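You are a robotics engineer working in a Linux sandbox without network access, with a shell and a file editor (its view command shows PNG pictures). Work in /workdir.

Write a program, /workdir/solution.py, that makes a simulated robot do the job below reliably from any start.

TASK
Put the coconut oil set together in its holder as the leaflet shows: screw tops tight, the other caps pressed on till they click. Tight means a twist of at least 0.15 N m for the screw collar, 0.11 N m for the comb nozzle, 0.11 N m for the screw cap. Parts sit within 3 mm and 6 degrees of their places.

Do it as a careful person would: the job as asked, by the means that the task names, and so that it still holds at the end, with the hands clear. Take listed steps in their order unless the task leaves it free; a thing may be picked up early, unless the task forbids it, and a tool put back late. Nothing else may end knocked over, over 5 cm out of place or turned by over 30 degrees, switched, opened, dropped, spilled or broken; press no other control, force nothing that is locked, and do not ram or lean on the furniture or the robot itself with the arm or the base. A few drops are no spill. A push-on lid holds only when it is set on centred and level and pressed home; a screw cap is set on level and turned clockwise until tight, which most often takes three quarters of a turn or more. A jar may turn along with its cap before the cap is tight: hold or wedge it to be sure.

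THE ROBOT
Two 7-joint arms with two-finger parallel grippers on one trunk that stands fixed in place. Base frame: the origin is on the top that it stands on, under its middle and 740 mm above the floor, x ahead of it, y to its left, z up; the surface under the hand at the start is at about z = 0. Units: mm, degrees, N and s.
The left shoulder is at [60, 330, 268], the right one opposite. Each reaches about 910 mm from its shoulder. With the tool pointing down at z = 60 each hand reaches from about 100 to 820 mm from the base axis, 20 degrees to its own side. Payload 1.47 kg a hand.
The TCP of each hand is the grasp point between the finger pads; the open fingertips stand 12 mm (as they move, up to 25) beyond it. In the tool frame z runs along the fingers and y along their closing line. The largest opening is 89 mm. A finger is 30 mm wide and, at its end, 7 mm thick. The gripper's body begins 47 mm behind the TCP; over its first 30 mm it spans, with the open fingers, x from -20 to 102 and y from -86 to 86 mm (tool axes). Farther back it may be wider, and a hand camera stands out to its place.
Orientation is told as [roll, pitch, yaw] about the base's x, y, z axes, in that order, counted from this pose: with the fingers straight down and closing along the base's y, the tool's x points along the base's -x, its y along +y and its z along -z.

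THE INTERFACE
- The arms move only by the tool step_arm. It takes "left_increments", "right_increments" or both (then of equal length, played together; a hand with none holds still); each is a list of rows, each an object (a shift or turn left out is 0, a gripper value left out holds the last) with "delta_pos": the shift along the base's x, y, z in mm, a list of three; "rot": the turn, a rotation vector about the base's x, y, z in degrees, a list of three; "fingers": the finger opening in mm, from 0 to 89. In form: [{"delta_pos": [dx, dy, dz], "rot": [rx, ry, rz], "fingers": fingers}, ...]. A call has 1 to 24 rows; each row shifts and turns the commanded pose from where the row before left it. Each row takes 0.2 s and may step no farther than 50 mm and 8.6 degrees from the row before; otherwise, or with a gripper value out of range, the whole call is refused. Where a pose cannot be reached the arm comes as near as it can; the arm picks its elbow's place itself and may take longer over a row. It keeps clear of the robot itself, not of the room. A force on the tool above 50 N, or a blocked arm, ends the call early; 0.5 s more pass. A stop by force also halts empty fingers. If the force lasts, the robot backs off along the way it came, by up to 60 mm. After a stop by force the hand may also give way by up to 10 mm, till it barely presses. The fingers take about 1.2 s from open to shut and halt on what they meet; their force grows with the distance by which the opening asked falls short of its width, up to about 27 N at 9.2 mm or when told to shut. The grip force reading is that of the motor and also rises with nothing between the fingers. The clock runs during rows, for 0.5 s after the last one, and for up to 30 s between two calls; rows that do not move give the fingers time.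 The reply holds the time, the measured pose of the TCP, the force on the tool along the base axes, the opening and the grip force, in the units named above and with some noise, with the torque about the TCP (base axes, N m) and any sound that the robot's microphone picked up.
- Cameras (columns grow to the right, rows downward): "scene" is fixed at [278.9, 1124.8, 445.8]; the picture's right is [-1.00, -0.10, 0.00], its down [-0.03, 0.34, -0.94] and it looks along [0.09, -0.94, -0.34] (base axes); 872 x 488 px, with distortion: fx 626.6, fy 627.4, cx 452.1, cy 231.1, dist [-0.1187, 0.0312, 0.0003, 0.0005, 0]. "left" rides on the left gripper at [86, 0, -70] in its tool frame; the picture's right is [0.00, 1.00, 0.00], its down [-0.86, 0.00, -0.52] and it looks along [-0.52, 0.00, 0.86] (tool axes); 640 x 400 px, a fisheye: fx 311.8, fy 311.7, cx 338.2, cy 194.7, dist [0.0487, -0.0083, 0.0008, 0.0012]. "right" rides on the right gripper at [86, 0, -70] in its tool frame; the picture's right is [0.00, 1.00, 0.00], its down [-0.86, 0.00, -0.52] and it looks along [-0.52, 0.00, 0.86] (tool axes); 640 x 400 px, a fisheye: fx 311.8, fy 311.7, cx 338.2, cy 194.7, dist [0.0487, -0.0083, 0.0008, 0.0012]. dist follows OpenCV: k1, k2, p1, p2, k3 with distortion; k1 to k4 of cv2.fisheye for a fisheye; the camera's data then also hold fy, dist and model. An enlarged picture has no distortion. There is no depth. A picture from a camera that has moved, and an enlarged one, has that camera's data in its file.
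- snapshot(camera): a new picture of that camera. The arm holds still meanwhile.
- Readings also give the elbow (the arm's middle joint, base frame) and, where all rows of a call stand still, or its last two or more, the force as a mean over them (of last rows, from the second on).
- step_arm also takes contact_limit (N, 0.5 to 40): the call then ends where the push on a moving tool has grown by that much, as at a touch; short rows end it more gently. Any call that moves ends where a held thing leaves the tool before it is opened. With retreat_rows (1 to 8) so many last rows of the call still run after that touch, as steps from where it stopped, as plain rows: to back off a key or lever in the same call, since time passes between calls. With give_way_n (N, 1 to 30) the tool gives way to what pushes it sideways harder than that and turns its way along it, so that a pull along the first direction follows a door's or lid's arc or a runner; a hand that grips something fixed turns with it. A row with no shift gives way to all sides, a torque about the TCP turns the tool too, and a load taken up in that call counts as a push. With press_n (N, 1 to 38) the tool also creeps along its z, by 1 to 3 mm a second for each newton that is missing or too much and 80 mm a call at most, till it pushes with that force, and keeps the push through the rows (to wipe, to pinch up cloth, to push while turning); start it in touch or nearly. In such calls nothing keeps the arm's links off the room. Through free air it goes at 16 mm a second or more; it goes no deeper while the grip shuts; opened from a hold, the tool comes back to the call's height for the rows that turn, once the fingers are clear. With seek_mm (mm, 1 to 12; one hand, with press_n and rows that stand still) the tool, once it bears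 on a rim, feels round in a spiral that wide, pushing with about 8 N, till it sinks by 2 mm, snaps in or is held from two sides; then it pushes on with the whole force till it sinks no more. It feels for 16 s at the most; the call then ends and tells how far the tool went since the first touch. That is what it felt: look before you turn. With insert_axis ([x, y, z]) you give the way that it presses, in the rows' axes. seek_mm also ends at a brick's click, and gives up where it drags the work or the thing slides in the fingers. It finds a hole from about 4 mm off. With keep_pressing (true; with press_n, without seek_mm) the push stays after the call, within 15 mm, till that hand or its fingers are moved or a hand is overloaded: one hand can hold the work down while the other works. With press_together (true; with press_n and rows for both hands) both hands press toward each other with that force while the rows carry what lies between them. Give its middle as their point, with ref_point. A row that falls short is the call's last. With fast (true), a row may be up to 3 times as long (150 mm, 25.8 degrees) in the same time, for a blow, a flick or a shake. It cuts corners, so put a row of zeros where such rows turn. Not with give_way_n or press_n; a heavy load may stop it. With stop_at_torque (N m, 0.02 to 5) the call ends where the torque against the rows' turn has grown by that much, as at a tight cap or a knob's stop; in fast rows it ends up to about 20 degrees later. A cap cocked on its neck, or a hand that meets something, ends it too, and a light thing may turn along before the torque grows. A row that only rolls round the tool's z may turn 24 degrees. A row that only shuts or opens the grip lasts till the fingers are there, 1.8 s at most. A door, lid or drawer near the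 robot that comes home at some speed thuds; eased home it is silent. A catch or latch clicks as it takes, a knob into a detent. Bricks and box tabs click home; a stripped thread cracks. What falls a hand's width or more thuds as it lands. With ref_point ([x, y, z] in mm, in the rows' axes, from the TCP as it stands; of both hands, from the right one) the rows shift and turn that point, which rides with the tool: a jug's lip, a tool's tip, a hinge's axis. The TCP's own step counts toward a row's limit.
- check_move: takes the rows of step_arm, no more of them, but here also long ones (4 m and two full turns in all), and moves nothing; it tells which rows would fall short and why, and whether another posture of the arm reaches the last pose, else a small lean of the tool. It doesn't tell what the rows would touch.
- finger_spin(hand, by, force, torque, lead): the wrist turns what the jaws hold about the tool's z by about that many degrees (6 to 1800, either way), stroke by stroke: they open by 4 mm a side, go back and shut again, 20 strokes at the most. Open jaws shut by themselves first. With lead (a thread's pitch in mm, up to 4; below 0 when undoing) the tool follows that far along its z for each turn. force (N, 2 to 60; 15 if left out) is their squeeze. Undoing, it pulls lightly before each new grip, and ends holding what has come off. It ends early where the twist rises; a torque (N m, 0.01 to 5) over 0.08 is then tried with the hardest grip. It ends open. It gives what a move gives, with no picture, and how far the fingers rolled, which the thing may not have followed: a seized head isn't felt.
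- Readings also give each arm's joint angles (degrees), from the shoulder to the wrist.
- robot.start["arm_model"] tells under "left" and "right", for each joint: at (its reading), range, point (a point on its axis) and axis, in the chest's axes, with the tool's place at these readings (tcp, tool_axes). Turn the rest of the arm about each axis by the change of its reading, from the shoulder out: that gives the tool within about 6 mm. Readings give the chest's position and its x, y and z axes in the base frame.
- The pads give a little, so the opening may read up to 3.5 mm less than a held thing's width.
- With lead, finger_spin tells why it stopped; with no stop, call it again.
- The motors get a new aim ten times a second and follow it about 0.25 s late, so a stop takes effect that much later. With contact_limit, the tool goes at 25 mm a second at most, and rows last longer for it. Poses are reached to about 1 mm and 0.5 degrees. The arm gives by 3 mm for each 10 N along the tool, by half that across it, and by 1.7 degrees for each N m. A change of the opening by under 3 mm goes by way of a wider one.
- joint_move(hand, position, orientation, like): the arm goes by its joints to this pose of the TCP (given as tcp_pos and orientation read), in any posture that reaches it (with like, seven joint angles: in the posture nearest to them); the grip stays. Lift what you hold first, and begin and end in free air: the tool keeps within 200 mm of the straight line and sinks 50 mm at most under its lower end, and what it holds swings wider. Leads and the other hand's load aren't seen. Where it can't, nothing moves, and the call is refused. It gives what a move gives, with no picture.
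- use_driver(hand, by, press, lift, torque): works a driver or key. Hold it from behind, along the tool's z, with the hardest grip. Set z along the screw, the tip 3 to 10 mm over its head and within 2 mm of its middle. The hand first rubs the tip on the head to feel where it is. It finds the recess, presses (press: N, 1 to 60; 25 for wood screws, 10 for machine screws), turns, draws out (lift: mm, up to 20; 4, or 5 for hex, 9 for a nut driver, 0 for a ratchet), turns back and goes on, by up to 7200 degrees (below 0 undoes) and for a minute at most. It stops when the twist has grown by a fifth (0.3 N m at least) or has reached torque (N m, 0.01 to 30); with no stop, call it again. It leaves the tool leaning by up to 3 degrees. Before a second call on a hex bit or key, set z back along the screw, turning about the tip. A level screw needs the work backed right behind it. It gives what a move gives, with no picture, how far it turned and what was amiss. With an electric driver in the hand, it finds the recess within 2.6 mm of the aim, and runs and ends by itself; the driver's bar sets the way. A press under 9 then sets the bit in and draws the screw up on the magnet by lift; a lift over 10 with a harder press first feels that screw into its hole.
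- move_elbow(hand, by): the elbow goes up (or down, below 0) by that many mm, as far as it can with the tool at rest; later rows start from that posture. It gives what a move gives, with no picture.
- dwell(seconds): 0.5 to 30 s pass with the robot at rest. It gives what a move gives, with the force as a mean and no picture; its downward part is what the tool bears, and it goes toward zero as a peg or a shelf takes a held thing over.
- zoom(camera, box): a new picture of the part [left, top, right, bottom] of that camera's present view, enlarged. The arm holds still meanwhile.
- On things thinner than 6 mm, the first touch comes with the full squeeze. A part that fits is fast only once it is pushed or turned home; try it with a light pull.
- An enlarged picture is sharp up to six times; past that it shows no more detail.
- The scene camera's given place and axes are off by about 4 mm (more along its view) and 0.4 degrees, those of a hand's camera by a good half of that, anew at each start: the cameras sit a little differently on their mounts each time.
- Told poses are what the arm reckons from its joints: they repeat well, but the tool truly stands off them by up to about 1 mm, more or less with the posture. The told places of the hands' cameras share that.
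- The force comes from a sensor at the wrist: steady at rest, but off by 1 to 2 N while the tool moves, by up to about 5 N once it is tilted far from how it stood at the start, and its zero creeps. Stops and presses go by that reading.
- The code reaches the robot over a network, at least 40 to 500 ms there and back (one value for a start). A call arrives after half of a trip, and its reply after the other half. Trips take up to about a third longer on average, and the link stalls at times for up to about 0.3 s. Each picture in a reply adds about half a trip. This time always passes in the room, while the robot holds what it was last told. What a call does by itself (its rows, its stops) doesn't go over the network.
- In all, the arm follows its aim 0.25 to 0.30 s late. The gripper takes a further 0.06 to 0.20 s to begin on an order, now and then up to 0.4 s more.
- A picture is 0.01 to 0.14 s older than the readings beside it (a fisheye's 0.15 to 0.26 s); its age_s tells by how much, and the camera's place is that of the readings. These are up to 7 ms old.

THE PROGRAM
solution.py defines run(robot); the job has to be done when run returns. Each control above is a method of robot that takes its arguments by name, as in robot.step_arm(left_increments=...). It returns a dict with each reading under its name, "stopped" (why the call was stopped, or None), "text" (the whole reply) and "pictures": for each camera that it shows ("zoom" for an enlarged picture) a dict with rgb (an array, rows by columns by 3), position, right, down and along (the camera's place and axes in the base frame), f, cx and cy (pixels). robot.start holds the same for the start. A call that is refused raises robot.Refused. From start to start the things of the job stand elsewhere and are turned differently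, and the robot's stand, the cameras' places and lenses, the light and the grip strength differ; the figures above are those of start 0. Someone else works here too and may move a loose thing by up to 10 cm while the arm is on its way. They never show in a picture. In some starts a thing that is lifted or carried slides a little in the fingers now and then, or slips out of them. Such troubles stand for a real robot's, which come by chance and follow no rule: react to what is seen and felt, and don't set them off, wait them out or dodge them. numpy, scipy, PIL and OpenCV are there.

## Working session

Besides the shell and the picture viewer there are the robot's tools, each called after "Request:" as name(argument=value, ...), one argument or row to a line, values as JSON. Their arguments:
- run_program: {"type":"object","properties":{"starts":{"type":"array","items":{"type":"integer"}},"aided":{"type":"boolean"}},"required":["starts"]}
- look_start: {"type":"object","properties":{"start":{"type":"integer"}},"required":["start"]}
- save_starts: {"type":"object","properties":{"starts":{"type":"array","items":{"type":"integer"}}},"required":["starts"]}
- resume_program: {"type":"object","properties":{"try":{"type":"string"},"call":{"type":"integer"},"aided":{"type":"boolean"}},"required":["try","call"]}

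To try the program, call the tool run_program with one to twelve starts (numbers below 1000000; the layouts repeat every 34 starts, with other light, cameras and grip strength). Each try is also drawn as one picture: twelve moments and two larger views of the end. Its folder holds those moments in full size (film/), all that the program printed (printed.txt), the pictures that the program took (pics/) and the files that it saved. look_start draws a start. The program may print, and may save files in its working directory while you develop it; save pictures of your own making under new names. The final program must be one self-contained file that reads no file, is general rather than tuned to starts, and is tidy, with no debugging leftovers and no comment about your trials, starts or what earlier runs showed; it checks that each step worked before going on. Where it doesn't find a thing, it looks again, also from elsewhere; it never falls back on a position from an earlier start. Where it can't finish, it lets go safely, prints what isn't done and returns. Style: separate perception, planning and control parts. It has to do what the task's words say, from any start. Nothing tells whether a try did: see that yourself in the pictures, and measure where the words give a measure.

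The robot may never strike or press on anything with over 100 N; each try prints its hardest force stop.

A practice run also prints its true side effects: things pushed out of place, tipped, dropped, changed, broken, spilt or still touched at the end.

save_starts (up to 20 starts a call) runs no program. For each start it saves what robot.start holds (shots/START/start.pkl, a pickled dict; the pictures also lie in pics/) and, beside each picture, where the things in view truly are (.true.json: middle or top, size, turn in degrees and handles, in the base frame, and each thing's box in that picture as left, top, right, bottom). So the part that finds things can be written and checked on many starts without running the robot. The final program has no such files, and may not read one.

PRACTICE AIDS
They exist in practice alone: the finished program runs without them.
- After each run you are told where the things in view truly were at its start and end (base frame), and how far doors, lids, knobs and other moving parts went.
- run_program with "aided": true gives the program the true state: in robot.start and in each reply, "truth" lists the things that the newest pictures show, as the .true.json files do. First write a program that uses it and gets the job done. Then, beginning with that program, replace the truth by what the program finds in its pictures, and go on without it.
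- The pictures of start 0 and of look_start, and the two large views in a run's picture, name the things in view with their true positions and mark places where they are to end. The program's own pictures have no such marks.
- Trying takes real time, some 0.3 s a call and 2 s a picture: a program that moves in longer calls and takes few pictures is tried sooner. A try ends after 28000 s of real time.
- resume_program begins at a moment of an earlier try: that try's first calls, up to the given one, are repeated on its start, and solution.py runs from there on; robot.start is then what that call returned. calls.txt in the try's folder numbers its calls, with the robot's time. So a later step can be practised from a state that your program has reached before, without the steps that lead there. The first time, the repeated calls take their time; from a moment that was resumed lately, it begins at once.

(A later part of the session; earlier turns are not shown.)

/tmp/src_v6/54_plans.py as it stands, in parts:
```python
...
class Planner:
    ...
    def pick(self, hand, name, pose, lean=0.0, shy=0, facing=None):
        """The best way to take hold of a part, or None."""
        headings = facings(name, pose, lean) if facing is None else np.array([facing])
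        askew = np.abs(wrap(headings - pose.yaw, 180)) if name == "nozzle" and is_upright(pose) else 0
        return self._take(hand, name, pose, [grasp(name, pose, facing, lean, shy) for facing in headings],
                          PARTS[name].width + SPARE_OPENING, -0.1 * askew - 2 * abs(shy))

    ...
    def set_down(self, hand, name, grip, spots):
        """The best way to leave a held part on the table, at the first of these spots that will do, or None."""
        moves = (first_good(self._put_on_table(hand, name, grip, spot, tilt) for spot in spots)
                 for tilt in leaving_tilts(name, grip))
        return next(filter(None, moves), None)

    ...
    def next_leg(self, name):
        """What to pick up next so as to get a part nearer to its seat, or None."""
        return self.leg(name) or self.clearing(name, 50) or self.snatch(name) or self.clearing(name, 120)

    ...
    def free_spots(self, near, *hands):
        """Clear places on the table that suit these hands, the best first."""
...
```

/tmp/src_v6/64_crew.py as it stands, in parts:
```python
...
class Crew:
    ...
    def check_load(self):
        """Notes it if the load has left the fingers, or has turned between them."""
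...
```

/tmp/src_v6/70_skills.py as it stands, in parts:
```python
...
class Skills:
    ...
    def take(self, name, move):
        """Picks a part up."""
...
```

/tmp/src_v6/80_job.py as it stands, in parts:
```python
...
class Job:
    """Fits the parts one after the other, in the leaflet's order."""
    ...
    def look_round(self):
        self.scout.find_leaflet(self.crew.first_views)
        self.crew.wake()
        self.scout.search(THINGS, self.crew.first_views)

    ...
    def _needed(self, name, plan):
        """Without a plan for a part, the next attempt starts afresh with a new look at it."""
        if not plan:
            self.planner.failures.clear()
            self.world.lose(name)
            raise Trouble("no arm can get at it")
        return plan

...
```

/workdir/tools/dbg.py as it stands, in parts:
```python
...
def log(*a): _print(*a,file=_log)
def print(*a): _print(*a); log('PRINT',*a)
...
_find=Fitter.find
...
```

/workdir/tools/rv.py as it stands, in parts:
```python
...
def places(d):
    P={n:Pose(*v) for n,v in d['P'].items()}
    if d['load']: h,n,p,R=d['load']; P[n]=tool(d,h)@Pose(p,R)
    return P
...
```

Request:
run_program(
  starts=[229,230,232,233,246,253,263,265,287,297],
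)

```text
start 229: the program ran to its end; ended at 1028 s after 501 calls; force stops 0; side effects: none; picture: runs/052_start229/film.png
truly, at the start (base frame, mm): marble bottle holder middle [128.0, -94.0, 16.0], turned -97.0 degrees; brown square bottle middle [162.0, 228.0, 44.0], turned -112.0 degrees; white square bottle middle [482.0, 315.0, 49.0], turned 16.0 degrees; blue square bottle middle [288.0, 220.0, 36.0], turned -9.0 degrees; pump middle [285.0, -259.0, 50.0], turned -90.0 degrees; screw collar middle [286.0, -473.0, 10.0], turned 12.0 degrees; pump button middle [354.0, -191.0, 8.0], turned -79.0 degrees; pump hood middle [17.0, -189.0, 17.0], turned -57.0 degrees; comb nozzle middle [276.0, 124.0, 36.0], turned -118.0 degrees; tip cap middle [227.0, 157.0, 8.0], turned -17.0 degrees; roller ball insert middle [241.0, -127.0, 10.0], turned -27.0 degrees; screw cap middle [46.0, -408.0, 15.0], turned 114.0 degrees; leaflet middle [504.0, -98.0, 133.0], turned -95.0 degrees
truly, at the end (base frame, mm): marble bottle holder middle [128.0, -94.0, 16.0], turned -97.0 degrees; brown square bottle middle [139.0, -12.0, 52.0], turned -97.0 degrees; white square bottle middle [128.0, -94.0, 57.0], turned -98.0 degrees; blue square bottle middle [118.0, -171.0, 44.0], turned -8.0 degrees; pump middle [138.0, -12.0, 79.0], turned -34.0 degrees; screw collar middle [139.0, -12.0, 95.0], turned -116.0 degrees; pump button middle [138.0, -12.0, 122.0], turned 19.0 degrees; pump hood middle [139.0, -12.0, 117.0], turned 17.0 degrees; comb nozzle middle [131.0, -91.0, 131.0], turned 46.0 degrees; tip cap middle [128.0, -94.0, 165.0], turned -35.0 degrees; screw cap middle [118.0, -171.0, 83.0], turned 179.0 degrees; leaflet middle [504.0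, -98.0, 133.0], turned -95.0 degrees
brown bottle: in place
white bottle: in place
blue bottle: in place
pump: in place
roller ball insert: clicked home
screw cap: the right hand fell short of its aim
screw cap: the right hand fell short of its aim
screw cap: the right hand fell short of its aim
screw cap: the right hand fell short of its aim
screw cap: it slipped out of the fingers
screw cap: tight with 0.19 N m
screw collar: tight with 0.24 N m
comb nozzle: tight with 0.19 N m
tip cap: it slipped out of the fingers
tip cap: clicked home
pump button: clicked home
pump hood: it slipped out of the fingers
pump hood: it has slid in the fingers
pump hood: clicked home
The set is put together.

start 230: the program ran to its end; ended at 554 s after 340 calls; force stops 0; side effects: none; picture: runs/052_start230/film.png
truly, at the start (base frame, mm): marble bottle holder middle [370.0, -229.0, 16.0], turned 128.0 degrees; brown square bottle middle [174.0, -190.0, 44.0], turned -117.0 degrees; white square bottle middle [486.0, -142.0, 49.0], turned -3.0 degrees; blue square bottle middle [179.0, -78.0, 36.0], turned 61.0 degrees; pump middle [526.0, -335.0, 50.0], turned -45.0 degrees; screw collar middle [486.0, -417.0, 10.0], turned -113.0 degrees; pump button middle [442.0, -182.0, 8.0], turned 7.0 degrees; pump hood middle [357.0, -441.0, 17.0], turned -13.0 degrees; comb nozzle middle [176.0, 24.0, 36.0], turned 46.0 degrees; tip cap middle [218.0, -278.0, 8.0], turned 84.0 degrees; roller ball insert middle [656.0, -432.0, 10.0], turned 13.0 degrees; screw cap middle [321.0, -396.0, 15.0], turned 170.0 degrees; leaflet middle [569.0, -16.0, 133.0], turned -43.0 degrees
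truly, at the end (base frame, mm): marble bottle holder middle [370.0, -229.0, 16.0], turned 128.0 degrees; brown square bottle middle [420.0, -294.0, 52.0], turned 38.0 degrees; white square bottle middle [370.0, -230.0, 57.0], turned 38.0 degrees; blue square bottle middle [322.0, -168.0, 44.0], turned 36.0 degrees; pump middle [420.0, -294.0, 79.0], turned -55.0 degrees; screw collar middle [420.0, -294.0, 95.0], turned 2.0 degrees; pump button middle [420.0, -294.0, 122.0], turned 15.0 degrees; pump hood middle [420.0, -294.0, 117.0], turned 8.0 degrees; comb nozzle middle [366.0, -229.0, 131.0], turned 161.0 degrees; tip cap middle [370.0, -230.0, 165.0], turned 132.0 degrees; roller ball insert middle [322.0, -168.0, 84.0], turned 64.0 degrees; screw cap middle [322.0, -168.0, 83.0], turned 32.0 degrees; leaflet middle [569.0, -16.0, 133.0], turned -43.0 degrees
brown bottle: in place
white bottle: in place
blue bottle: in place
pump: in place
roller ball insert: clicked home
screw cap: tight with 0.17 N m
screw collar: tight with 0.25 N m
comb nozzle: tight with 0.17 N m
tip cap: clicked home
pump button: clicked home
pump hood: clicked home
The set is put together.

start 232: the program ran to its end; ended at 591 s after 326 calls; force stops 0; side effects: none; picture: runs/052_start232/film.png
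truly, at the start (base frame, mm): marble bottle holder middle [445.0, -180.0, 16.0], turned -8.0 degrees; brown square bottle middle [370.0, -19.0, 44.0], turned -38.0 degrees; white square bottle middle [327.0, -285.0, 49.0], turned -126.0 degrees; blue square bottle middle [122.0, -125.0, 36.0], turned -167.0 degrees; pump middle [526.0, -335.0, 50.0], turned -45.0 degrees; screw collar middle [595.0, -282.0, 10.0], turned -29.0 degrees; pump button middle [314.0, -387.0, 8.0], turned -79.0 degrees; pump hood middle [736.0, -443.0, 17.0], turned -125.0 degrees; comb nozzle middle [269.0, -37.0, 36.0], turned 163.0 degrees; tip cap middle [78.0, -40.0, 8.0], turned 154.0 degrees; roller ball insert middle [412.0, -400.0, 10.0], turned -48.0 degrees; screw cap middle [456.0, -543.0, 15.0], turned 18.0 degrees; leaflet middle [573.0, 5.0, 133.0], turned -46.0 degrees
truly, at the end (base frame, mm): marble bottle holder middle [445.0, -180.0, 16.0], turned -8.0 degrees; brown square bottle middle [364.0, -169.0, 52.0], turned -98.0 degrees; white square bottle middle [445.0, -180.0, 57.0], turned 171.0 degrees; blue square bottle middle [522.0, -191.0, 44.0], turned -100.0 degrees; pump middle [364.0, -168.0, 79.0], turned -30.0 degrees; screw collar middle [364.0, -169.0, 95.0], turned 52.0 degrees; pump button middle [364.0, -168.0, 122.0], turned -42.0 degrees; pump hood middle [364.0, -169.0, 117.0], turned -77.0 degrees; comb nozzle middle [445.0, -184.0, 131.0], turned -93.0 degrees; tip cap middle [445.0, -180.0, 165.0], turned 87.0 degrees; roller ball insert middle [522.0, -191.0, 84.0], turned -13.0 degrees; screw cap middle [522.0, -191.0, 83.0], turned -153.0 degrees; leaflet middle [573.0, 5.0, 133.0], turned -46.0 degrees
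brown bottle: in place
white bottle: in place
blue bottle: in place
pump: in place
roller ball insert: clicked home
screw cap: tight with 0.19 N m
screw collar: tight with 0.23 N m
comb nozzle: tight with 0.19 N m
tip cap: clicked home
pump button: clicked home
pump hood: clicked home
The set is put together.

start 233: the program ran to its end; ended at 626 s after 338 calls; force stops 0; side effects: none; picture: runs/052_start233/film.png
truly, at the start (base frame, mm): marble bottle holder middle [385.0, 313.0, 16.0], turned -67.0 degrees; brown square bottle middle [499.0, 186.0, 44.0], turned 138.0 degrees; white square bottle middle [276.0, 223.0, 49.0], turned 45.0 degrees; blue square bottle middle [590.0, 239.0, 36.0], turned 123.0 degrees; pump middle [231.0, 40.0, 50.0], turned -135.0 degrees; screw collar middle [411.0, 74.0, 10.0], turned -47.0 degrees; pump button middle [95.0, 69.0, 8.0], turned -78.0 degrees; pump hood middle [273.0, 102.0, 17.0], turned -144.0 degrees; comb nozzle middle [771.0, 340.0, 36.0], turned 123.0 degrees; tip cap middle [534.0, 460.0, 8.0], turned -57.0 degrees; roller ball insert middle [312.0, 162.0, 10.0], turned 14.0 degrees; screw cap middle [54.0, 186.0, 15.0], turned -130.0 degrees; leaflet middle [536.0, -6.0, 133.0], turned -133.0 degrees
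truly, at the end (base frame, mm): marble bottle holder middle [385.0, 313.0, 16.0], turned -67.0 degrees; brown square bottle middle [354.0, 388.0, 52.0], turned -158.0 degrees; white square bottle middle [385.0, 313.0, 57.0], turned 22.0 degrees; blue square bottle middle [415.0, 241.0, 44.0], turned -69.0 degrees; pump middle [353.0, 389.0, 79.0], turned -75.0 degrees; screw collar middle [354.0, 388.0, 95.0], turned 86.0 degrees; pump button middle [353.0, 389.0, 122.0], turned -116.0 degrees; pump hood middle [354.0, 388.0, 117.0], turned -40.0 degrees; comb nozzle middle [388.0, 311.0, 131.0], turned -34.0 degrees; tip cap middle [385.0, 313.0, 165.0], turned -74.0 degrees; roller ball insert middle [415.0, 241.0, 84.0], turned 5.0 degrees; screw cap middle [415.0, 241.0, 83.0], turned 38.0 degrees
brown bottle: in place
white bottle: in place
blue bottle: in place
pump: in place
roller ball insert: clicked home
screw cap: tight with 0.17 N m
screw collar: tight with 0.39 N m
comb nozzle: tight with 0.18 N m
tip cap: clicked home
pump button: clicked home
pump hood: clicked home
The set is put together.

start 246: the program ran to its end; ended at 549 s after 337 calls; force stops 0; side effects: none; picture: runs/052_start246/film.png
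truly, at the start (base frame, mm): marble bottle holder middle [376.0, 136.0, 16.0], turned -43.0 degrees; brown square bottle middle [455.0, 251.0, 44.0], turned 75.0 degrees; white square bottle middle [350.0, 319.0, 49.0], turned 145.0 degrees; blue square bottle middle [452.0, 380.0, 36.0], turned 92.0 degrees; pump middle [231.0, 40.0, 50.0], turned -135.0 degrees; screw collar middle [216.0, 137.0, 10.0], turned 117.0 degrees; pump button middle [108.0, 156.0, 8.0], turned 166.0 degrees; pump hood middle [181.0, -78.0, 17.0], turned -43.0 degrees; comb nozzle middle [219.0, 401.0, 36.0], turned -123.0 degrees; tip cap middle [308.0, 352.0, 8.0], turned 132.0 degrees; roller ball insert middle [434.0, 177.0, 10.0], turned -72.0 degrees; screw cap middle [326.0, 2.0, 15.0], turned -101.0 degrees; leaflet middle [572.0, -6.0, 133.0], turned -135.0 degrees
truly, at the end (base frame, mm): marble bottle holder middle [376.0, 136.0, 16.0], turned -43.0 degrees; brown square bottle middle [316.0, 191.0, 52.0], turned 46.0 degrees; white square bottle middle [376.0, 136.0, 57.0], turned 136.0 degrees; blue square bottle middle [433.0, 83.0, 44.0], turned 46.0 degrees; pump middle [316.0, 192.0, 79.0], turned -112.0 degrees; screw collar middle [316.0, 191.0, 95.0], turned -127.0 degrees; pump button middle [316.0, 192.0, 122.0], turned -179.0 degrees; pump hood middle [316.0, 191.0, 117.0], turned -26.0 degrees; comb nozzle middle [378.0, 132.0, 131.0], turned -66.0 degrees; tip cap middle [376.0, 136.0, 165.0], turned 99.0 degrees; roller ball insert middle [433.0, 83.0, 84.0], turned -72.0 degrees; screw cap middle [433.0, 83.0, 83.0], turned 53.0 degrees; leaflet middle [572.0, -6.0, 133.0], turned -135.0 degrees
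brown bottle: in place
white bottle: in place
blue bottle: in place
pump: in place
roller ball insert: clicked home
screw cap: tight with 0.19 N m
screw collar: tight with 0.25 N m
comb nozzle: tight with 0.18 N m
tip cap: clicked home
pump button: clicked home
pump hood: clicked home
The set is put together.

start 253: the program ran to its end; ended at 852 s after 410 calls; force stops 0; side effects: none; picture: runs/052_start253/film.png
truly, at the start (base frame, mm): marble bottle holder middle [184.0, 257.0, 16.0], turned -142.0 degrees; brown square bottle middle [407.0, 315.0, 44.0], turned 106.0 degrees; white square bottle middle [514.0, 276.0, 49.0], turned -118.0 degrees; blue square bottle middle [552.0, 442.0, 36.0], turned 35.0 degrees; pump middle [160.0, -31.0, 50.0], turned -135.0 degrees; screw collar middle [32.0, -155.0, 10.0], turned -2.0 degrees; pump button middle [192.0, 131.0, 8.0], turned 50.0 degrees; pump hood middle [232.0, 3.0, 17.0], turned 103.0 degrees; comb nozzle middle [403.0, 209.0, 36.0], turned -118.0 degrees; tip cap middle [340.0, 152.0, 8.0], turned -52.0 degrees; roller ball insert middle [297.0, -19.0, 10.0], turned -51.0 degrees; screw cap middle [-91.0, 24.0, 15.0], turned 54.0 degrees; leaflet middle [463.0, -91.0, 133.0], turned -129.0 degrees
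truly, at the end (base frame, mm): marble bottle holder middle [184.0, 257.0, 16.0], turned -142.0 degrees; brown square bottle middle [249.0, 308.0, 52.0], turned 38.0 degrees; white square bottle middle [184.0, 257.0, 57.0], turned 128.0 degrees; blue square bottle middle [123.0, 209.0, 44.0], turned -142.0 degrees; pump middle [250.0, 309.0, 80.0], turned -142.0 degrees; screw collar middle [32.0, -155.0, 10.0], turned -2.0 degrees; pump button middle [192.0, 131.0, 8.0], turned 50.0 degrees; pump hood middle [232.0, 3.0, 17.0], turned 103.0 degrees; comb nozzle middle [403.0, 209.0, 36.0], turned -118.0 degrees; tip cap middle [340.0, 152.0, 8.0], turned -52.0 degrees; roller ball insert middle [123.0, 209.0, 84.0], turned -132.0 degrees; screw cap middle [-91.0, 24.0, 15.0], turned 54.0 degrees; leaflet middle [463.0, -91.0, 133.0], turned -129.0 degrees
brown bottle: in place
white bottle: in place
blue bottle: in place
pump: in place
roller ball insert: clicked home
the left arm finds no way
Giving up: the screw cap is not to be found
Not done: screw cap, screw collar, comb nozzle, tip cap, pump button, pump hood

start 263: the program ran to its end; ended at 892 s after 473 calls; force stops 0; side effects: none; picture: runs/052_start263/film.png
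truly, at the start (base frame, mm): marble bottle holder middle [128.0, -94.0, 16.0], turned -97.0 degrees; brown square bottle middle [162.0, 228.0, 44.0], turned -112.0 degrees; white square bottle middle [482.0, 315.0, 49.0], turned 16.0 degrees; blue square bottle middle [288.0, 221.0, 36.0], turned -9.0 degrees; pump middle [285.0, -259.0, 50.0], turned -90.0 degrees; screw collar middle [286.0, -473.0, 10.0], turned 12.0 degrees; pump button middle [354.0, -191.0, 8.0], turned -79.0 degrees; pump hood middle [17.0, -189.0, 17.0], turned -57.0 degrees; comb nozzle middle [276.0, 124.0, 36.0], turned -118.0 degrees; tip cap middle [227.0, 157.0, 8.0], turned -17.0 degrees; roller ball insert middle [241.0, -126.0, 10.0], turned -27.0 degrees; leaflet middle [504.0, -98.0, 133.0], turned -95.0 degrees
truly, at the end (base frame, mm): marble bottle holder middle [128.0, -94.0, 16.0], turned -97.0 degrees; brown square bottle middle [138.0, -12.0, 52.0], turned -97.0 degrees; white square bottle middle [128.0, -94.0, 57.0], turned -97.0 degrees; blue square bottle middle [118.0, -171.0, 44.0], turned -9.0 degrees; screw collar middle [138.0, -12.0, 95.0], turned -116.0 degrees; pump hood middle [138.0, -12.0, 117.0], turned 75.0 degrees; comb nozzle middle [131.0, -92.0, 131.0], turned 36.0 degrees; tip cap middle [128.0, -94.0, 165.0], turned -14.0 degrees; screw cap middle [118.0, -171.0, 83.0], turned -126.0 degrees
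brown bottle: in place
white bottle: in place
blue bottle: in place
pump: in place
roller ball insert: clicked home
screw cap: the right hand fell short of its aim
screw cap: the right hand fell short of its aim
screw cap: the right hand fell short of its aim
screw cap: the right hand fell short of its aim
screw cap: the wrist has no room to turn it
screw cap: tight with 0.17 N m
screw collar: tight with 0.26 N m
comb nozzle: tight with 0.18 N m
tip cap: clicked home
pump button: clicked home
pump hood: clicked home
The set is put together.

start 265: the program ran to its end; ended at 760 s after 416 calls; force stops 0; side effects: none; picture: runs/052_start265/film.png
truly, at the start (base frame, mm): marble bottle holder middle [349.0, 243.0, 16.0], turned -137.0 degrees; brown square bottle middle [258.0, 404.0, 44.0], turned -94.0 degrees; white square bottle middle [703.0, 301.0, 49.0], turned 34.0 degrees; blue square bottle middle [427.0, 202.0, 36.0], turned 4.0 degrees; pump middle [231.0, 40.0, 50.0], turned -135.0 degrees; screw collar middle [285.0, -88.0, 10.0], turned 63.0 degrees; pump button middle [48.0, 95.0, 8.0], turned 56.0 degrees; pump hood middle [146.0, 175.0, 17.0], turned -150.0 degrees; comb nozzle middle [326.0, 107.0, 36.0], turned -55.0 degrees; tip cap middle [223.0, 327.0, 8.0], turned 85.0 degrees; roller ball insert middle [207.0, 220.0, 10.0], turned -167.0 degrees; screw cap middle [172.0, 79.0, 15.0], turned 12.0 degrees; leaflet middle [532.0, 106.0, 133.0], turned -134.0 degrees
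truly, at the end (base frame, mm): marble bottle holder middle [349.0, 243.0, 16.0], turned -137.0 degrees; brown square bottle middle [409.0, 298.0, 52.0], turned -137.0 degrees; white square bottle middle [349.0, 243.0, 57.0], turned 132.0 degrees; blue square bottle middle [292.0, 190.0, 44.0], turned -49.0 degrees; screw collar middle [409.0, 298.0, 95.0], turned -162.0 degrees; pump hood middle [409.0, 298.0, 117.0], turned -122.0 degrees; comb nozzle middle [353.0, 243.0, 131.0], turned 9.0 degrees; tip cap middle [349.0, 243.0, 165.0], turned 26.0 degrees; screw cap middle [292.0, 190.0, 83.0], turned 172.0 degrees; leaflet middle [532.0, 106.0, 133.0], turned -134.0 degrees
brown bottle: in place
white bottle: the left arm finds no way
white bottle: in place
blue bottle: in place
pump: in place
roller ball insert: clicked home
screw cap: tight with 0.17 N m
screw collar: tight with 0.24 N m
comb nozzle: tight with 0.17 N m
tip cap: clicked home
pump button: clicked home
pump hood: clicked home
The set is put together.

start 287: the program ran to its end; ended at 1168 s after 495 calls; force stops 0; side effects: none; picture: runs/052_start287/film.png
truly, at the start (base frame, mm): marble bottle holder middle [184.0, 257.0, 16.0], turned -142.0 degrees; brown square bottle middle [407.0, 315.0, 44.0], turned 106.0 degrees; white square bottle middle [514.0, 276.0, 49.0], turned -118.0 degrees; blue square bottle middle [552.0, 442.0, 36.0], turned 35.0 degrees; pump middle [160.0, -31.0, 50.0], turned -135.0 degrees; pump button middle [192.0, 131.0, 8.0], turned 51.0 degrees; pump hood middle [232.0, 3.0, 17.0], turned 103.0 degrees; comb nozzle middle [402.0, 209.0, 36.0], turned -118.0 degrees; tip cap middle [340.0, 152.0, 8.0], turned -52.0 degrees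; roller ball insert middle [297.0, -19.0, 10.0], turned -51.0 degrees; screw cap middle [-91.0, 24.0, 15.0], turned 54.0 degrees; leaflet middle [463.0, -91.0, 133.0], turned -129.0 degrees
truly, at the end (base frame, mm): marble bottle holder middle [184.0, 257.0, 16.0], turned -142.0 degrees; brown square bottle middle [249.0, 308.0, 52.0], turned 38.0 degrees; white square bottle middle [184.0, 257.0, 57.0], turned 38.0 degrees; blue square bottle middle [124.0, 209.0, 44.0], turned -142.0 degrees; pump middle [249.0, 309.0, 80.0], turned -142.0 degrees; screw collar middle [32.0, -155.0, 10.0], turned -2.0 degrees; pump button middle [300.0, 65.0, 8.0], turned 50.0 degrees; pump hood middle [232.0, 3.0, 17.0], turned 103.0 degrees; comb nozzle middle [402.0, 209.0, 36.0], turned -118.0 degrees; tip cap middle [340.0, 152.0, 8.0], turned -52.0 degrees; roller ball insert middle [124.0, 209.0, 84.0], turned -132.0 degrees; screw cap middle [-91.0, 24.0, 15.0], turned 54.0 degrees; leaflet middle [463.0, -91.0, 133.0], turned -129.0 degrees
the right arm finds no way
the left arm finds no way
brown bottle: in place
white bottle: it slipped out of the fingers
white bottle: in place
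blue bottle: in place
pump: in place
roller ball insert: clicked home
screw cap: no arm can get at it
screw cap: the fingers did not get it
the right arm finds no way
the right arm finds no way
the right arm finds no way
the right arm finds no way
the right arm finds no way
Giving up: the screw cap is not to be found
Not done: screw cap, screw collar, comb nozzle, tip cap, pump button, pump hood

start 297: the program ran to its end; ended at 799 s after 439 calls; force stops 0; side effects: none; picture: runs/052_start297/film.png
truly, at the start (base frame, mm): marble bottle holder middle [128.0, -94.0, 16.0], turned -97.0 degrees; brown square bottle middle [162.0, 228.0, 44.0], turned -112.0 degrees; white square bottle middle [482.0, 315.0, 49.0], turned 16.0 degrees; blue square bottle middle [288.0, 221.0, 36.0], turned -9.0 degrees; pump middle [285.0, -259.0, 50.0], turned -90.0 degrees; screw collar middle [286.0, -473.0, 10.0], turned 12.0 degrees; pump button middle [354.0, -191.0, 8.0], turned -79.0 degrees; pump hood middle [17.0, -189.0, 17.0], turned -57.0 degrees; comb nozzle middle [276.0, 124.0, 36.0], turned -118.0 degrees; tip cap middle [227.0, 157.0, 8.0], turned -17.0 degrees; roller ball insert middle [241.0, -126.0, 10.0], turned -27.0 degrees; leaflet middle [504.0, -98.0, 133.0], turned -95.0 degrees
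truly, at the end (base frame, mm): marble bottle holder middle [128.0, -94.0, 16.0], turned -97.0 degrees; brown square bottle middle [138.0, -12.0, 52.0], turned -97.0 degrees; white square bottle middle [128.0, -94.0, 57.0], turned -98.0 degrees; blue square bottle middle [118.0, -171.0, 44.0], turned -9.0 degrees; pump middle [138.0, -12.0, 79.0], turned -29.0 degrees; screw collar middle [138.0, -12.0, 95.0], turned -112.0 degrees; pump button middle [138.0, -12.0, 122.0], turned 20.0 degrees; pump hood middle [138.0, -12.0, 117.0], turned 71.0 degrees; comb nozzle middle [131.0, -91.0, 131.0], turned 40.0 degrees; tip cap middle [128.0, -94.0, 165.0], turned -20.0 degrees; roller ball insert middle [118.0, -171.0, 84.0], turned -21.0 degrees; screw cap middle [118.0, -171.0, 83.0], turned -96.0 degrees
brown bottle: in place
white bottle: in place
blue bottle: in place
pump: in place
roller ball insert: clicked home
screw cap: the right hand fell short of its aim
screw cap: the right hand fell short of its aim
screw cap: the right hand fell short of its aim
screw cap: the right hand fell short of its aim
screw cap: tight with 0.17 N m
screw collar: tight with 0.24 N m
comb nozzle: tight with 0.17 N m
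tip cap: clicked home
pump button: clicked home
pump hood: clicked home
The set is put together.
```

View /workdir/runs/052_start287/film.png

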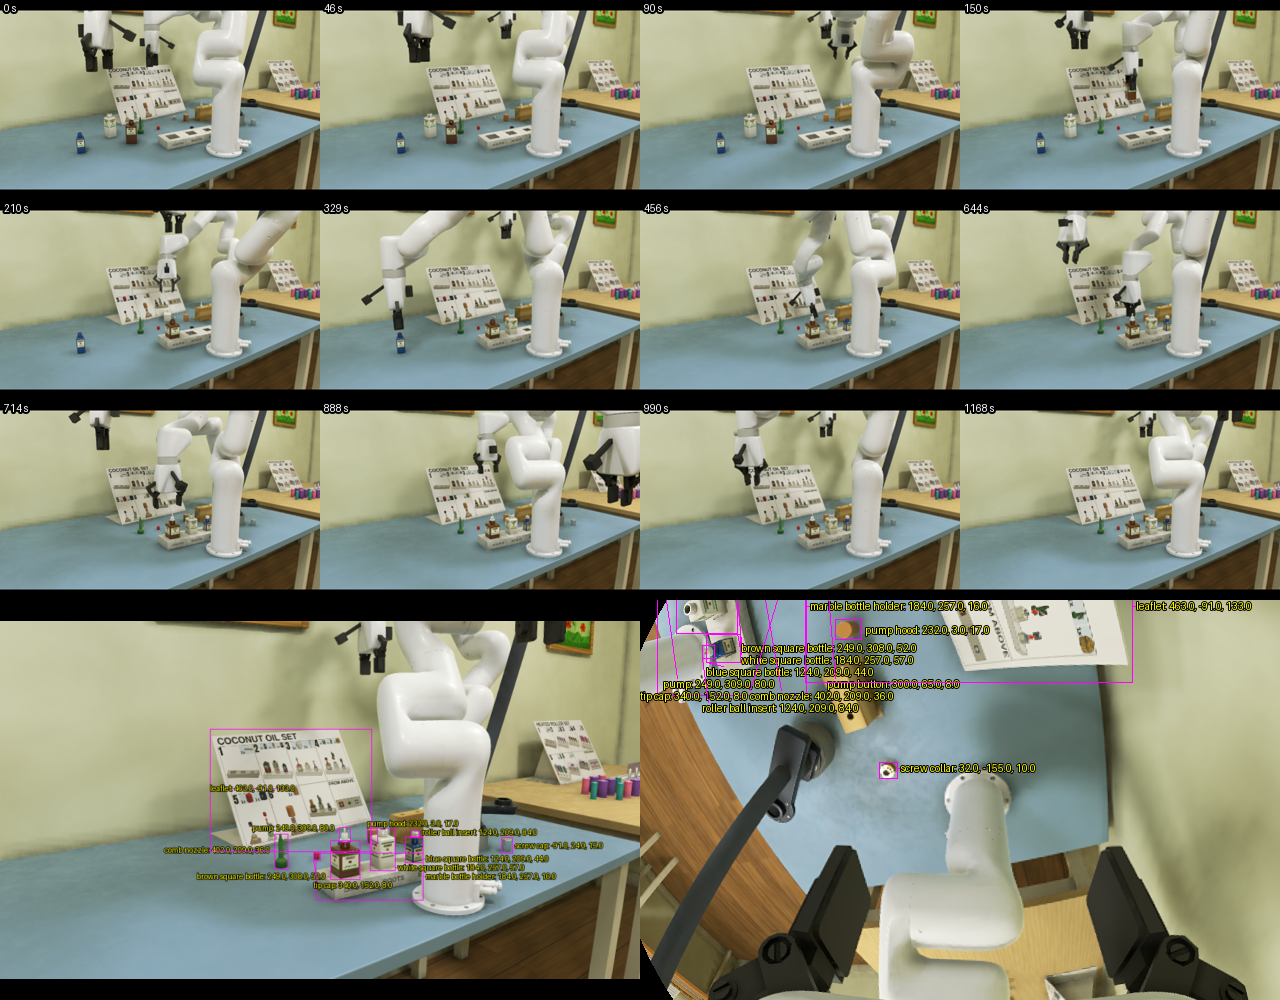

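```bash
cd /workdir; cp -r src /tmp/src_v7; cp solution.py tools/solution_v7.py.txt; ls -d runs/*_start{15,49,83,117}; for r in $(ls -d runs/*_start{15,83}); do echo $r; cat $r/printed.txt | uniq -c | head -12; done; cat src/56_views.py src/62_eye.py; sed -n '/^class Template/,/^class Survey/p' src/40_survey.py; grep -n "cap" runs/040_start83/log.txt | cut -c1-200 | head -40
```

```text
runs/027_start15
runs/039_start83
runs/040_start83
runs/027_start15
      2 the right arm finds no way
      1 screw cap: the screw cap is not to be found
      1 the right arm finds no way
      1 screw cap: the screw cap is not to be found
      1 screw cap: it is not where it was
      1 The set is put together.
runs/039_start83
      1 screw cap: the wrist has no room to turn it
      1 screw cap: it does not get tight
     24 comb nozzle: the wrist has no room to turn it
      1 Giving up: the comb nozzle does not get home
      1 Not done: comb nozzle, tip cap, pump button, pump hood
runs/040_start83
      3 screw cap: the wrist has no room to turn it
      4 comb nozzle: the wrist has no room to turn it
      1 The set is put together.


COARSE = 6
SHARP_ENOUGH = 0.55


class Viewpoint(NamedTuple):
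    hand: str
    q: np.ndarray
    tool: Pose


def list_viewpoints(planner):
    """Postures from which a hand's camera looks down on the table or across it."""
    viewpoints = []
    for hand, chain in planner.chains.items():
        body = planner.body(hand, HALF_OPEN, travelling=True)
        tools = [Pose.tool((chain.shoulder + reach * level(a)) * [1, 1, 0] + UP * z, a + roll, lean)
                 for a in range(-150, 151, 25) for reach in (270, 410, 550) for roll in (0, -90, 90)
                 for z, lean in ((330, 25), (250, -5))]
        viewpoints += [Viewpoint(hand, q[0], tools[i]) for score, gap, i, q in body.follow([[tool] for tool in tools])
                       if gap > 30 and score > 15 and q[0, 0] < INWARD_LIMIT + 10]
    return viewpoints


def best_viewpoint(viewpoints, table, wanted, camera_at, outlines_at):
    """The index of the viewpoint that shows the most of what is wanted (a map of the table), or None."""
    cells = table.cells[::COARSE, ::COARSE] + UP * 8

    def gains(viewpoint):
        return wanted * np.clip(sharpness(camera_at(viewpoint), cells) / (1.2 * SHARP_ENOUGH), 0, 1) ** 4

    def value(i):
        hidden = table.shadow(camera_at(viewpoints[i]).pose.p, outlines_at(viewpoints[i]), 8, COARSE)
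        return gains(viewpoints[i])[~ndimage.binary_dilation(hidden)].sum()

    best, best_value = None, 0.5
    bounds = [gains(viewpoint).sum() for viewpoint in viewpoints]
    for i in np.argsort(bounds)[::-1][:80]:
        if bounds[i] < 1.15 * best_value:
            break
        best_value, best = max((best_value, best), (value(i), i), key=lambda pair: pair[0])
    return best


class Eye:
    """A hand's camera; its true place on the hand is found from the sight of the fingers."""

    def __init__(self, link, arm):
        self.link, self.arm = link, arm
        self.lens = Picture(link.state["pictures"][arm.name])
        self.mount = arm.pose.inverse() @ self.lens.pose
        self.tint = table_tint(self.lens.rgb)
        self.calibrated = False

    def camera(self, tool=None):
        return self.lens.moved((tool or self.arm.pose) @ self.mount)

    def glance(self):
        data = self.link.call("snapshot", camera=self.arm.name)["pictures"][self.arm.name]
        return Picture(data, self.arm.pose @ self.mount)

    def look(self, points, margin=0.0):
        """A close-up of these points and of so many mm round them."""
        points = np.vstack([points + margin * side for side in (*np.eye(3), *-np.eye(3))])
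        data = self.link.call("zoom", camera=self.arm.name, box=self.camera().box_round(points))["pictures"]["zoom"]
        return CloseUp(Picture(data, self.arm.pose @ self.mount), self.tint, self.arm.pose, self.arm.opening)

    def calibrate(self):
        """Needs empty fingers, half open and at rest."""
        view = self.look(self.arm.pose @ cuboid((-12, 20), (-44, 44), (-5, 30)).rings.reshape(-1, 3))
        (fingers, tool), knuckles = view.hand
        fitter = Fitter(fingers, [(view.picture, [knuckles])], tool.R)
        fit = fitter.find(tool, (6, 6, 6, 0, 0, 0), 0.8, (4, 4, 4, 0.15, 0.15, 0.15))
        if fit.support > LEAST_SUPPORT:
            self.mount, self.calibrated = fit.pose.inverse() @ tool @ self.mount, True
class Template(NamedTuple):
    """A thing's colour, and its cross sections as (height, distance from the section's rim)."""

    colour: str
    sections: tuple
    yaws: range = range(1)


TEMPLATES = {
    "leaflet": Template("pale", ((8, slab(210, -96, -40)), (60, slab(210, -67, -30)), (130, slab(210, -27, 4))),
                        range(0, 360, 5)),
    "holder": Template("pale", ((8, slab(125, -40, 40)), (28, slab(125, -40, 40))), range(0, 180, 6)),
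    "block": Template("wood", ((28, slab(50, -20, 20)), (60, slab(50, -20, 20))), range(0, 180, 12)),
    "brown": Template("brown", ((8, disc(21)), (28, disc(21)))),
    "white": Template("pale", ((8, disc(18)), (28, disc(18)), (60, disc(18)))),
    "blue": Template("blue", ((8, disc(14)),)),
    "nozzle": Template("green", ((8, disc(12)),)),
    "hood": Template("orange", ((8, disc(12)), (28, disc(12)))),
    "collar": Template("gold", ((8, disc(12)),)),
    "tip": Template("red", ((8, disc(6)),)),
    "button": Template("dark", ((8, disc(8)),)),
    "roller": Template("pale", ((8, disc(7)),)),
    "cap": Template("pale", ((28, disc(10)),)),
    "pump": Template("pale", ((8, disc(7)),)),
}


def kernel(section, yaw):
    """Weights that average over a section, less half the average over a ring round it."""
    x, y = np.meshgrid(*[np.arange(-62, 63) * CELL] * 2, indexing="ij")
    c, s = level(yaw)[:2]
    distance = section(c * x + s * y, c * y - s * x)
    inside, ring = distance <= -1, (distance > 5) & (distance < 15)
    cut = 62 - int(np.maximum(np.abs(x), np.abs(y))[ring].max() / CELL)
    return (inside / inside.sum() - 0.5 * ring / ring.sum())[cut:125 - cut, cut:125 - cut].astype(np.float32)


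class Survey:
39:   cand cap 0.78[220. -36.] 0.77[  38. -130.] 0.74[105. 149.] 0.74[127. 350.]
61:   cand cap 0.76[ 69. 260.] 0.73[ 121. -284.] 0.72[ 40. 399.] 0.72[  56. -258.]
71:   cand cap 0.76[ 69. 260.] 0.74[ 118. -286.] 0.72[ 40. 399.] 0.66[102. 438.]
77:   cand cap 0.74(375) 0.72(397) 0.71(347) 0.70(456)
79:   bears cap identify<_examine<search False sup 0.11/300 col 0.01 tilt 0 at[107.7 445.3   0. ] true[198.7 421.3   0. ]
84:   cand cap 0.74(375) 0.72(401) 0.62(326) 0.60(725)
89:   cand cap 0.74(375) 0.72(401) 0.65(219) 0.63(326)
91:   bears cap identify<_examine<search False sup 0.34/300 col 0.11 tilt 0 at[  38.2 -154.8    0. ] true[ 129.2 -178.8    0. ]
95:   cand cap 0.72(401) 0.68(392) 0.65(219) 0.63(874)
98:   cand cap 0.72(401) 0.65(392) 0.65(219) 0.63(326)
104:   cand cap 1.01(0) 0.72(401) 0.65(392) 0.60(219)
106:   bears cap identify<_examine<search True sup 0.79/300 col 0.38 tilt 0 at[-93.5  24.    0. ] true[-2.5 -0.   0. ]
285:   fit cap track<_aim_at<_grip sup 0.82/300 d[2.5 2.2 0. ] r[0. 0. 0.] true[0.7 0.4 0. ]
317:   fit cap track<_aim_at<_grip sup 0.75/300 d[-0.2 -0.4  0. ] r[0. 0. 0.] true[-0.3  0.4  0. ]
325:   fit cap in_hand<_take_aim<fit sup 0.75/191 d[-0.4  0.   0. ] r[0. 0. 0.] true[-0.9 -0.2 -0.2]
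326:   fit cap in_hand<_take_aim<fit sup 0.76/191 d[-0.3  0.1  0.1] r[0. 0. 0.] true[-0.8 -0.2 -0.1]
356:PRINT screw cap: the wrist has no room to turn it
362:   fit cap track<_aim_at<_grip sup 0.77/300 d[-0.7  0.6  0. ] r[0. 0. 0.] true[-0.4  0.  -0.2]
404:PRINT screw cap: the wrist has no room to turn it
409:   fit cap track<_aim_at<_grip sup 0.81/300 d[-0.2 -0.3  0. ] r[0. 0. 0.] true[-0.5  0.7  0.3]
437:PRINT screw cap: the wrist has no room to turn it
442:   fit cap track<_aim_at<_grip sup 0.78/300 d[-1.1 -0.1  0. ] r[0. 0. 0.] true[-0.1 -0.  -0.1]
473:   fit cap seated<_inspect<_bring_home sup 0.73/300 d[-1.3 -0.5 -0.6] r[0. 0. 0.] true[-0.4 -0.3 -0.3]ls: cannot access 'runs/*_start49': No such file or directory
ls: cannot access 'runs/*_start117': No such file or directory
```

```bash
cd /workdir; cat > tools/exp.py <<'E'
def run(robot):
    job = Job(robot); job.look_round(); log('FOUND', {n: p.p.round() for n, p in job.world.places.items()})
    for k in range(6):
        try:
            job._advance_cap = True
            job._find('cap')
            leg = job._needed('cap', job.planner.next_leg('cap')); log('LEG', leg.name, leg.pick.hand, leg.pick.goal.p, leg.pick.goal.lean, leg.pick.goal.yaw, leg.score, leg.spot)
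            job.skills.take(leg.name, leg.pick)
            print('took', leg.name)
            job.skills.set_down(job.planner.free_spots(leg.pick.goal.p, leg.pick.hand)[:5])
            if leg.name == 'cap': break
        except Trouble as t:
            print(t); job.crew.check_load()
        except DeadEnd as t:
            print(t); break
E
cat tools/build.py; tail -12 tools/dbg.py; python3 tools/build.py tools/dbg.py tools/exp.py
```

```text
import sys,glob,os
def source(): return ''.join(open(f).read() for f in sorted(glob.glob('/workdir/src/*.py')))
if __name__=='__main__':
    s=source()
    for f in sys.argv[1:]: s+='\n\n'+open(f).read()
    open('/workdir/solution.py','w').write(s); compile(s,'solution.py','exec'); print(len(s.splitlines()),'lines')
_cand=Survey.candidates
def _wcand(self,n,*a,**k):
    r=_cand(self,n,*a,**k); t=_tp(n if n!='block' else 'pump')
    log(f'   cand {n}',*[f'{s:.2f}'+(f'({np.linalg.norm((P.p-t.p)[:2]):.0f})' if t else str(P.p[:2].round())) for s,P in r]); return r
Survey.candidates=_wcand
def _wrap_run(run):
    def wrapped(robot):
        try: run(robot)
        except Exception: log(_tb.format_exc()); _print(_tb.format_exc()[-600:])
        log('END calls',_D.n,'pics',_D.pics,'cpu',round(_time.process_time()),'real',round(_time.time()-_D.t0),'MB',_res.getrusage(0).ru_maxrss//1024)
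    return wrapped
if 'run' in globals(): run=_wrap_run(run)
2925 lines
```

Request:
run_program(
  starts=[253,287,321,355,389,423],
  aided=true,
)

```text
start 253: the program ran to its end; ended at 1209 s after 551 calls; force stops 0; side effects: none; picture: runs/053_start253/film.png
truly, at the start (base frame, mm): marble bottle holder middle [184.0, 257.0, 16.0], turned -142.0 degrees; brown square bottle middle [407.0, 315.0, 44.0], turned 106.0 degrees; white square bottle middle [514.0, 276.0, 49.0], turned -118.0 degrees; blue square bottle middle [552.0, 442.0, 36.0], turned 35.0 degrees; pump middle [160.0, -31.0, 50.0], turned -135.0 degrees; screw collar middle [32.0, -155.0, 10.0], turned -2.0 degrees; pump button middle [192.0, 131.0, 8.0], turned 50.0 degrees; pump hood middle [232.0, 3.0, 17.0], turned 103.0 degrees; comb nozzle middle [403.0, 209.0, 36.0], turned -118.0 degrees; tip cap middle [340.0, 152.0, 8.0], turned -52.0 degrees; roller ball insert middle [297.0, -19.0, 10.0], turned -51.0 degrees; screw cap middle [-91.0, 24.0, 15.0], turned 54.0 degrees; leaflet middle [463.0, -91.0, 133.0], turned -129.0 degrees
truly, at the end (base frame, mm): marble bottle holder middle [184.0, 257.0, 16.0], turned -142.0 degrees; brown square bottle middle [407.0, 315.0, 44.0], turned 106.0 degrees; white square bottle middle [514.0, 276.0, 49.0], turned -118.0 degrees; blue square bottle middle [552.0, 442.0, 36.0], turned 35.0 degrees; pump middle [160.0, -31.0, 50.0], turned -135.0 degrees; screw collar middle [32.0, -155.0, 10.0], turned -2.0 degrees; pump button middle [192.0, 131.0, 8.0], turned 50.0 degrees; pump hood middle [232.0, 3.0, 17.0], turned 103.0 degrees; comb nozzle middle [403.0, 209.0, 36.0], turned -118.0 degrees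; tip cap middle [340.0, 152.0, 8.0], turned -52.0 degrees; roller ball insert middle [297.0, -19.0, 10.0], turned -51.0 degrees; screw cap middle [-91.0, 24.0, 15.0], turned 54.0 degrees; leaflet middle [463.0, -91.0, 133.0], turned -129.0 degrees
the right arm finds no way
it is not where it was
the right arm finds no way
no arm can get at it
it is not where it was
the screw cap is not to be found

start 287: the program ran to its end; ended at 576 s after 225 calls; force stops 0; side effects: none; picture: runs/053_start287/film.png
truly, at the start (base frame, mm): marble bottle holder middle [184.0, 257.0, 16.0], turned -142.0 degrees; brown square bottle middle [407.0, 315.0, 44.0], turned 106.0 degrees; white square bottle middle [514.0, 276.0, 49.0], turned -118.0 degrees; blue square bottle middle [552.0, 442.0, 36.0], turned 35.0 degrees; pump middle [160.0, -31.0, 50.0], turned -135.0 degrees; pump button middle [192.0, 131.0, 8.0], turned 51.0 degrees; pump hood middle [232.0, 3.0, 17.0], turned 103.0 degrees; comb nozzle middle [402.0, 209.0, 36.0], turned -118.0 degrees; tip cap middle [340.0, 152.0, 8.0], turned -52.0 degrees; roller ball insert middle [297.0, -19.0, 10.0], turned -51.0 degrees; screw cap middle [-91.0, 24.0, 15.0], turned 54.0 degrees; leaflet middle [463.0, -91.0, 133.0], turned -129.0 degrees
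truly, at the end (base frame, mm): marble bottle holder middle [184.0, 257.0, 16.0], turned -142.0 degrees; brown square bottle middle [407.0, 315.0, 44.0], turned 106.0 degrees; white square bottle middle [514.0, 276.0, 49.0], turned -118.0 degrees; blue square bottle middle [552.0, 442.0, 36.0], turned 35.0 degrees; pump middle [160.0, -31.0, 50.0], turned -135.0 degrees; screw collar middle [32.0, -155.0, 10.0], turned -2.0 degrees; pump button middle [192.0, 131.0, 8.0], turned 51.0 degrees; pump hood middle [232.0, 3.0, 17.0], turned 103.0 degrees; comb nozzle middle [402.0, 209.0, 36.0], turned -118.0 degrees; tip cap middle [340.0, 152.0, 8.0], turned -52.0 degrees; roller ball insert middle [297.0, -19.0, 10.0], turned -51.0 degrees; screw cap middle [-91.0, 24.0, 15.0], turned 54.0 degrees; leaflet middle [463.0, -91.0, 133.0], turned -129.0 degrees
the right arm finds no way
the left arm finds no way
the right arm finds no way
the right arm finds no way
the left arm finds no way
the right arm finds no way
the right arm finds no way
the right arm finds no way
the right arm finds no way
the right arm finds no way
the right arm finds no way
the right arm finds no way
the right arm finds no way
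the left arm finds no way
the right arm finds no way
the right arm finds no way
the right arm finds no way
the right arm finds no way
the right arm finds no way
the right arm finds no way
the right arm finds no way
the right arm finds no way
the right arm finds no way
the right arm finds no way
the right arm finds no way
the screw cap is not to be found

start 321: the program ran to its end; ended at 106 s after 65 calls; force stops 0; side effects: none; picture: runs/053_start321/film.png
truly, at the start (base frame, mm): marble bottle holder middle [184.0, 257.0, 16.0], turned -142.0 degrees; brown square bottle middle [407.0, 315.0, 44.0], turned 106.0 degrees; white square bottle middle [514.0, 276.0, 49.0], turned -118.0 degrees; blue square bottle middle [552.0, 442.0, 36.0], turned 35.0 degrees; pump middle [160.0, -31.0, 50.0], turned -135.0 degrees; screw collar middle [32.0, -155.0, 10.0], turned -2.0 degrees; pump button middle [192.0, 131.0, 8.0], turned 51.0 degrees; pump hood middle [232.0, 3.0, 17.0], turned 103.0 degrees; comb nozzle middle [402.0, 209.0, 36.0], turned -118.0 degrees; tip cap middle [340.0, 152.0, 8.0], turned -52.0 degrees; roller ball insert middle [297.0, -19.0, 10.0], turned -51.0 degrees; screw cap middle [-91.0, 24.0, 15.0], turned 54.0 degrees; leaflet middle [463.0, -91.0, 133.0], turned -129.0 degrees
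truly, at the end (base frame, mm): marble bottle holder middle [184.0, 257.0, 16.0], turned -142.0 degrees; brown square bottle middle [407.0, 315.0, 44.0], turned 106.0 degrees; white square bottle middle [514.0, 276.0, 49.0], turned -118.0 degrees; blue square bottle middle [552.0, 442.0, 36.0], turned 35.0 degrees; pump middle [160.0, -31.0, 50.0], turned -135.0 degrees; screw collar middle [32.0, -155.0, 10.0], turned -2.0 degrees; pump button middle [192.0, 131.0, 8.0], turned 51.0 degrees; pump hood middle [232.0, 3.0, 17.0], turned 103.0 degrees; comb nozzle middle [402.0, 209.0, 36.0], turned -118.0 degrees; tip cap middle [340.0, 152.0, 8.0], turned -52.0 degrees; roller ball insert middle [297.0, -19.0, 10.0], turned -51.0 degrees; screw cap middle [408.0, 553.0, 15.0], turned 103.0 degrees; leaflet middle [463.0, -91.0, 133.0], turned -129.0 degrees
took cap

start 355: the program ran to its end; ended at 1577 s after 641 calls; force stops 0; side effects: none; picture: runs/053_start355/film.png
truly, at the start (base frame, mm): marble bottle holder middle [184.0, 257.0, 16.0], turned -142.0 degrees; brown square bottle middle [407.0, 315.0, 44.0], turned 106.0 degrees; white square bottle middle [514.0, 276.0, 49.0], turned -118.0 degrees; blue square bottle middle [552.0, 442.0, 36.0], turned 35.0 degrees; pump middle [160.0, -31.0, 50.0], turned -135.0 degrees; screw collar middle [32.0, -155.0, 10.0], turned -2.0 degrees; pump button middle [192.0, 131.0, 8.0], turned 50.0 degrees; pump hood middle [232.0, 3.0, 17.0], turned 103.0 degrees; comb nozzle middle [403.0, 209.0, 36.0], turned -118.0 degrees; tip cap middle [340.0, 152.0, 8.0], turned -52.0 degrees; roller ball insert middle [297.0, -19.0, 10.0], turned -51.0 degrees; screw cap middle [-91.0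, 24.0, 15.0], turned 54.0 degrees; leaflet middle [466.0, -86.0, 133.0], turned -129.0 degrees
truly, at the end (base frame, mm): marble bottle holder middle [184.0, 257.0, 16.0], turned -142.0 degrees; brown square bottle middle [407.0, 315.0, 44.0], turned 106.0 degrees; white square bottle middle [514.0, 276.0, 49.0], turned -118.0 degrees; blue square bottle middle [552.0, 442.0, 36.0], turned 35.0 degrees; pump middle [160.0, -31.0, 50.0], turned -135.0 degrees; screw collar middle [32.0, -155.0, 10.0], turned -2.0 degrees; pump button middle [192.0, 131.0, 8.0], turned 50.0 degrees; pump hood middle [232.0, 3.0, 17.0], turned 103.0 degrees; comb nozzle middle [403.0, 209.0, 36.0], turned -118.0 degrees; tip cap middle [340.0, 152.0, 8.0], turned -52.0 degrees; roller ball insert middle [297.0, -19.0, 10.0], turned -51.0 degrees; screw cap middle [-91.0, 24.0, 15.0], turned 54.0 degrees; leaflet middle [466.0, -86.0, 133.0], turned -129.0 degrees
the right arm finds no way
the right arm finds no way
the right arm finds no way
it is not where it was
the right arm finds no way
it is not where it was
it is not where it was
it is not where it was
the right arm finds no way
the screw cap is not to be found

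start 389: the simulator could not run this start; take another

start 423: the simulator could not run this start; take another
```

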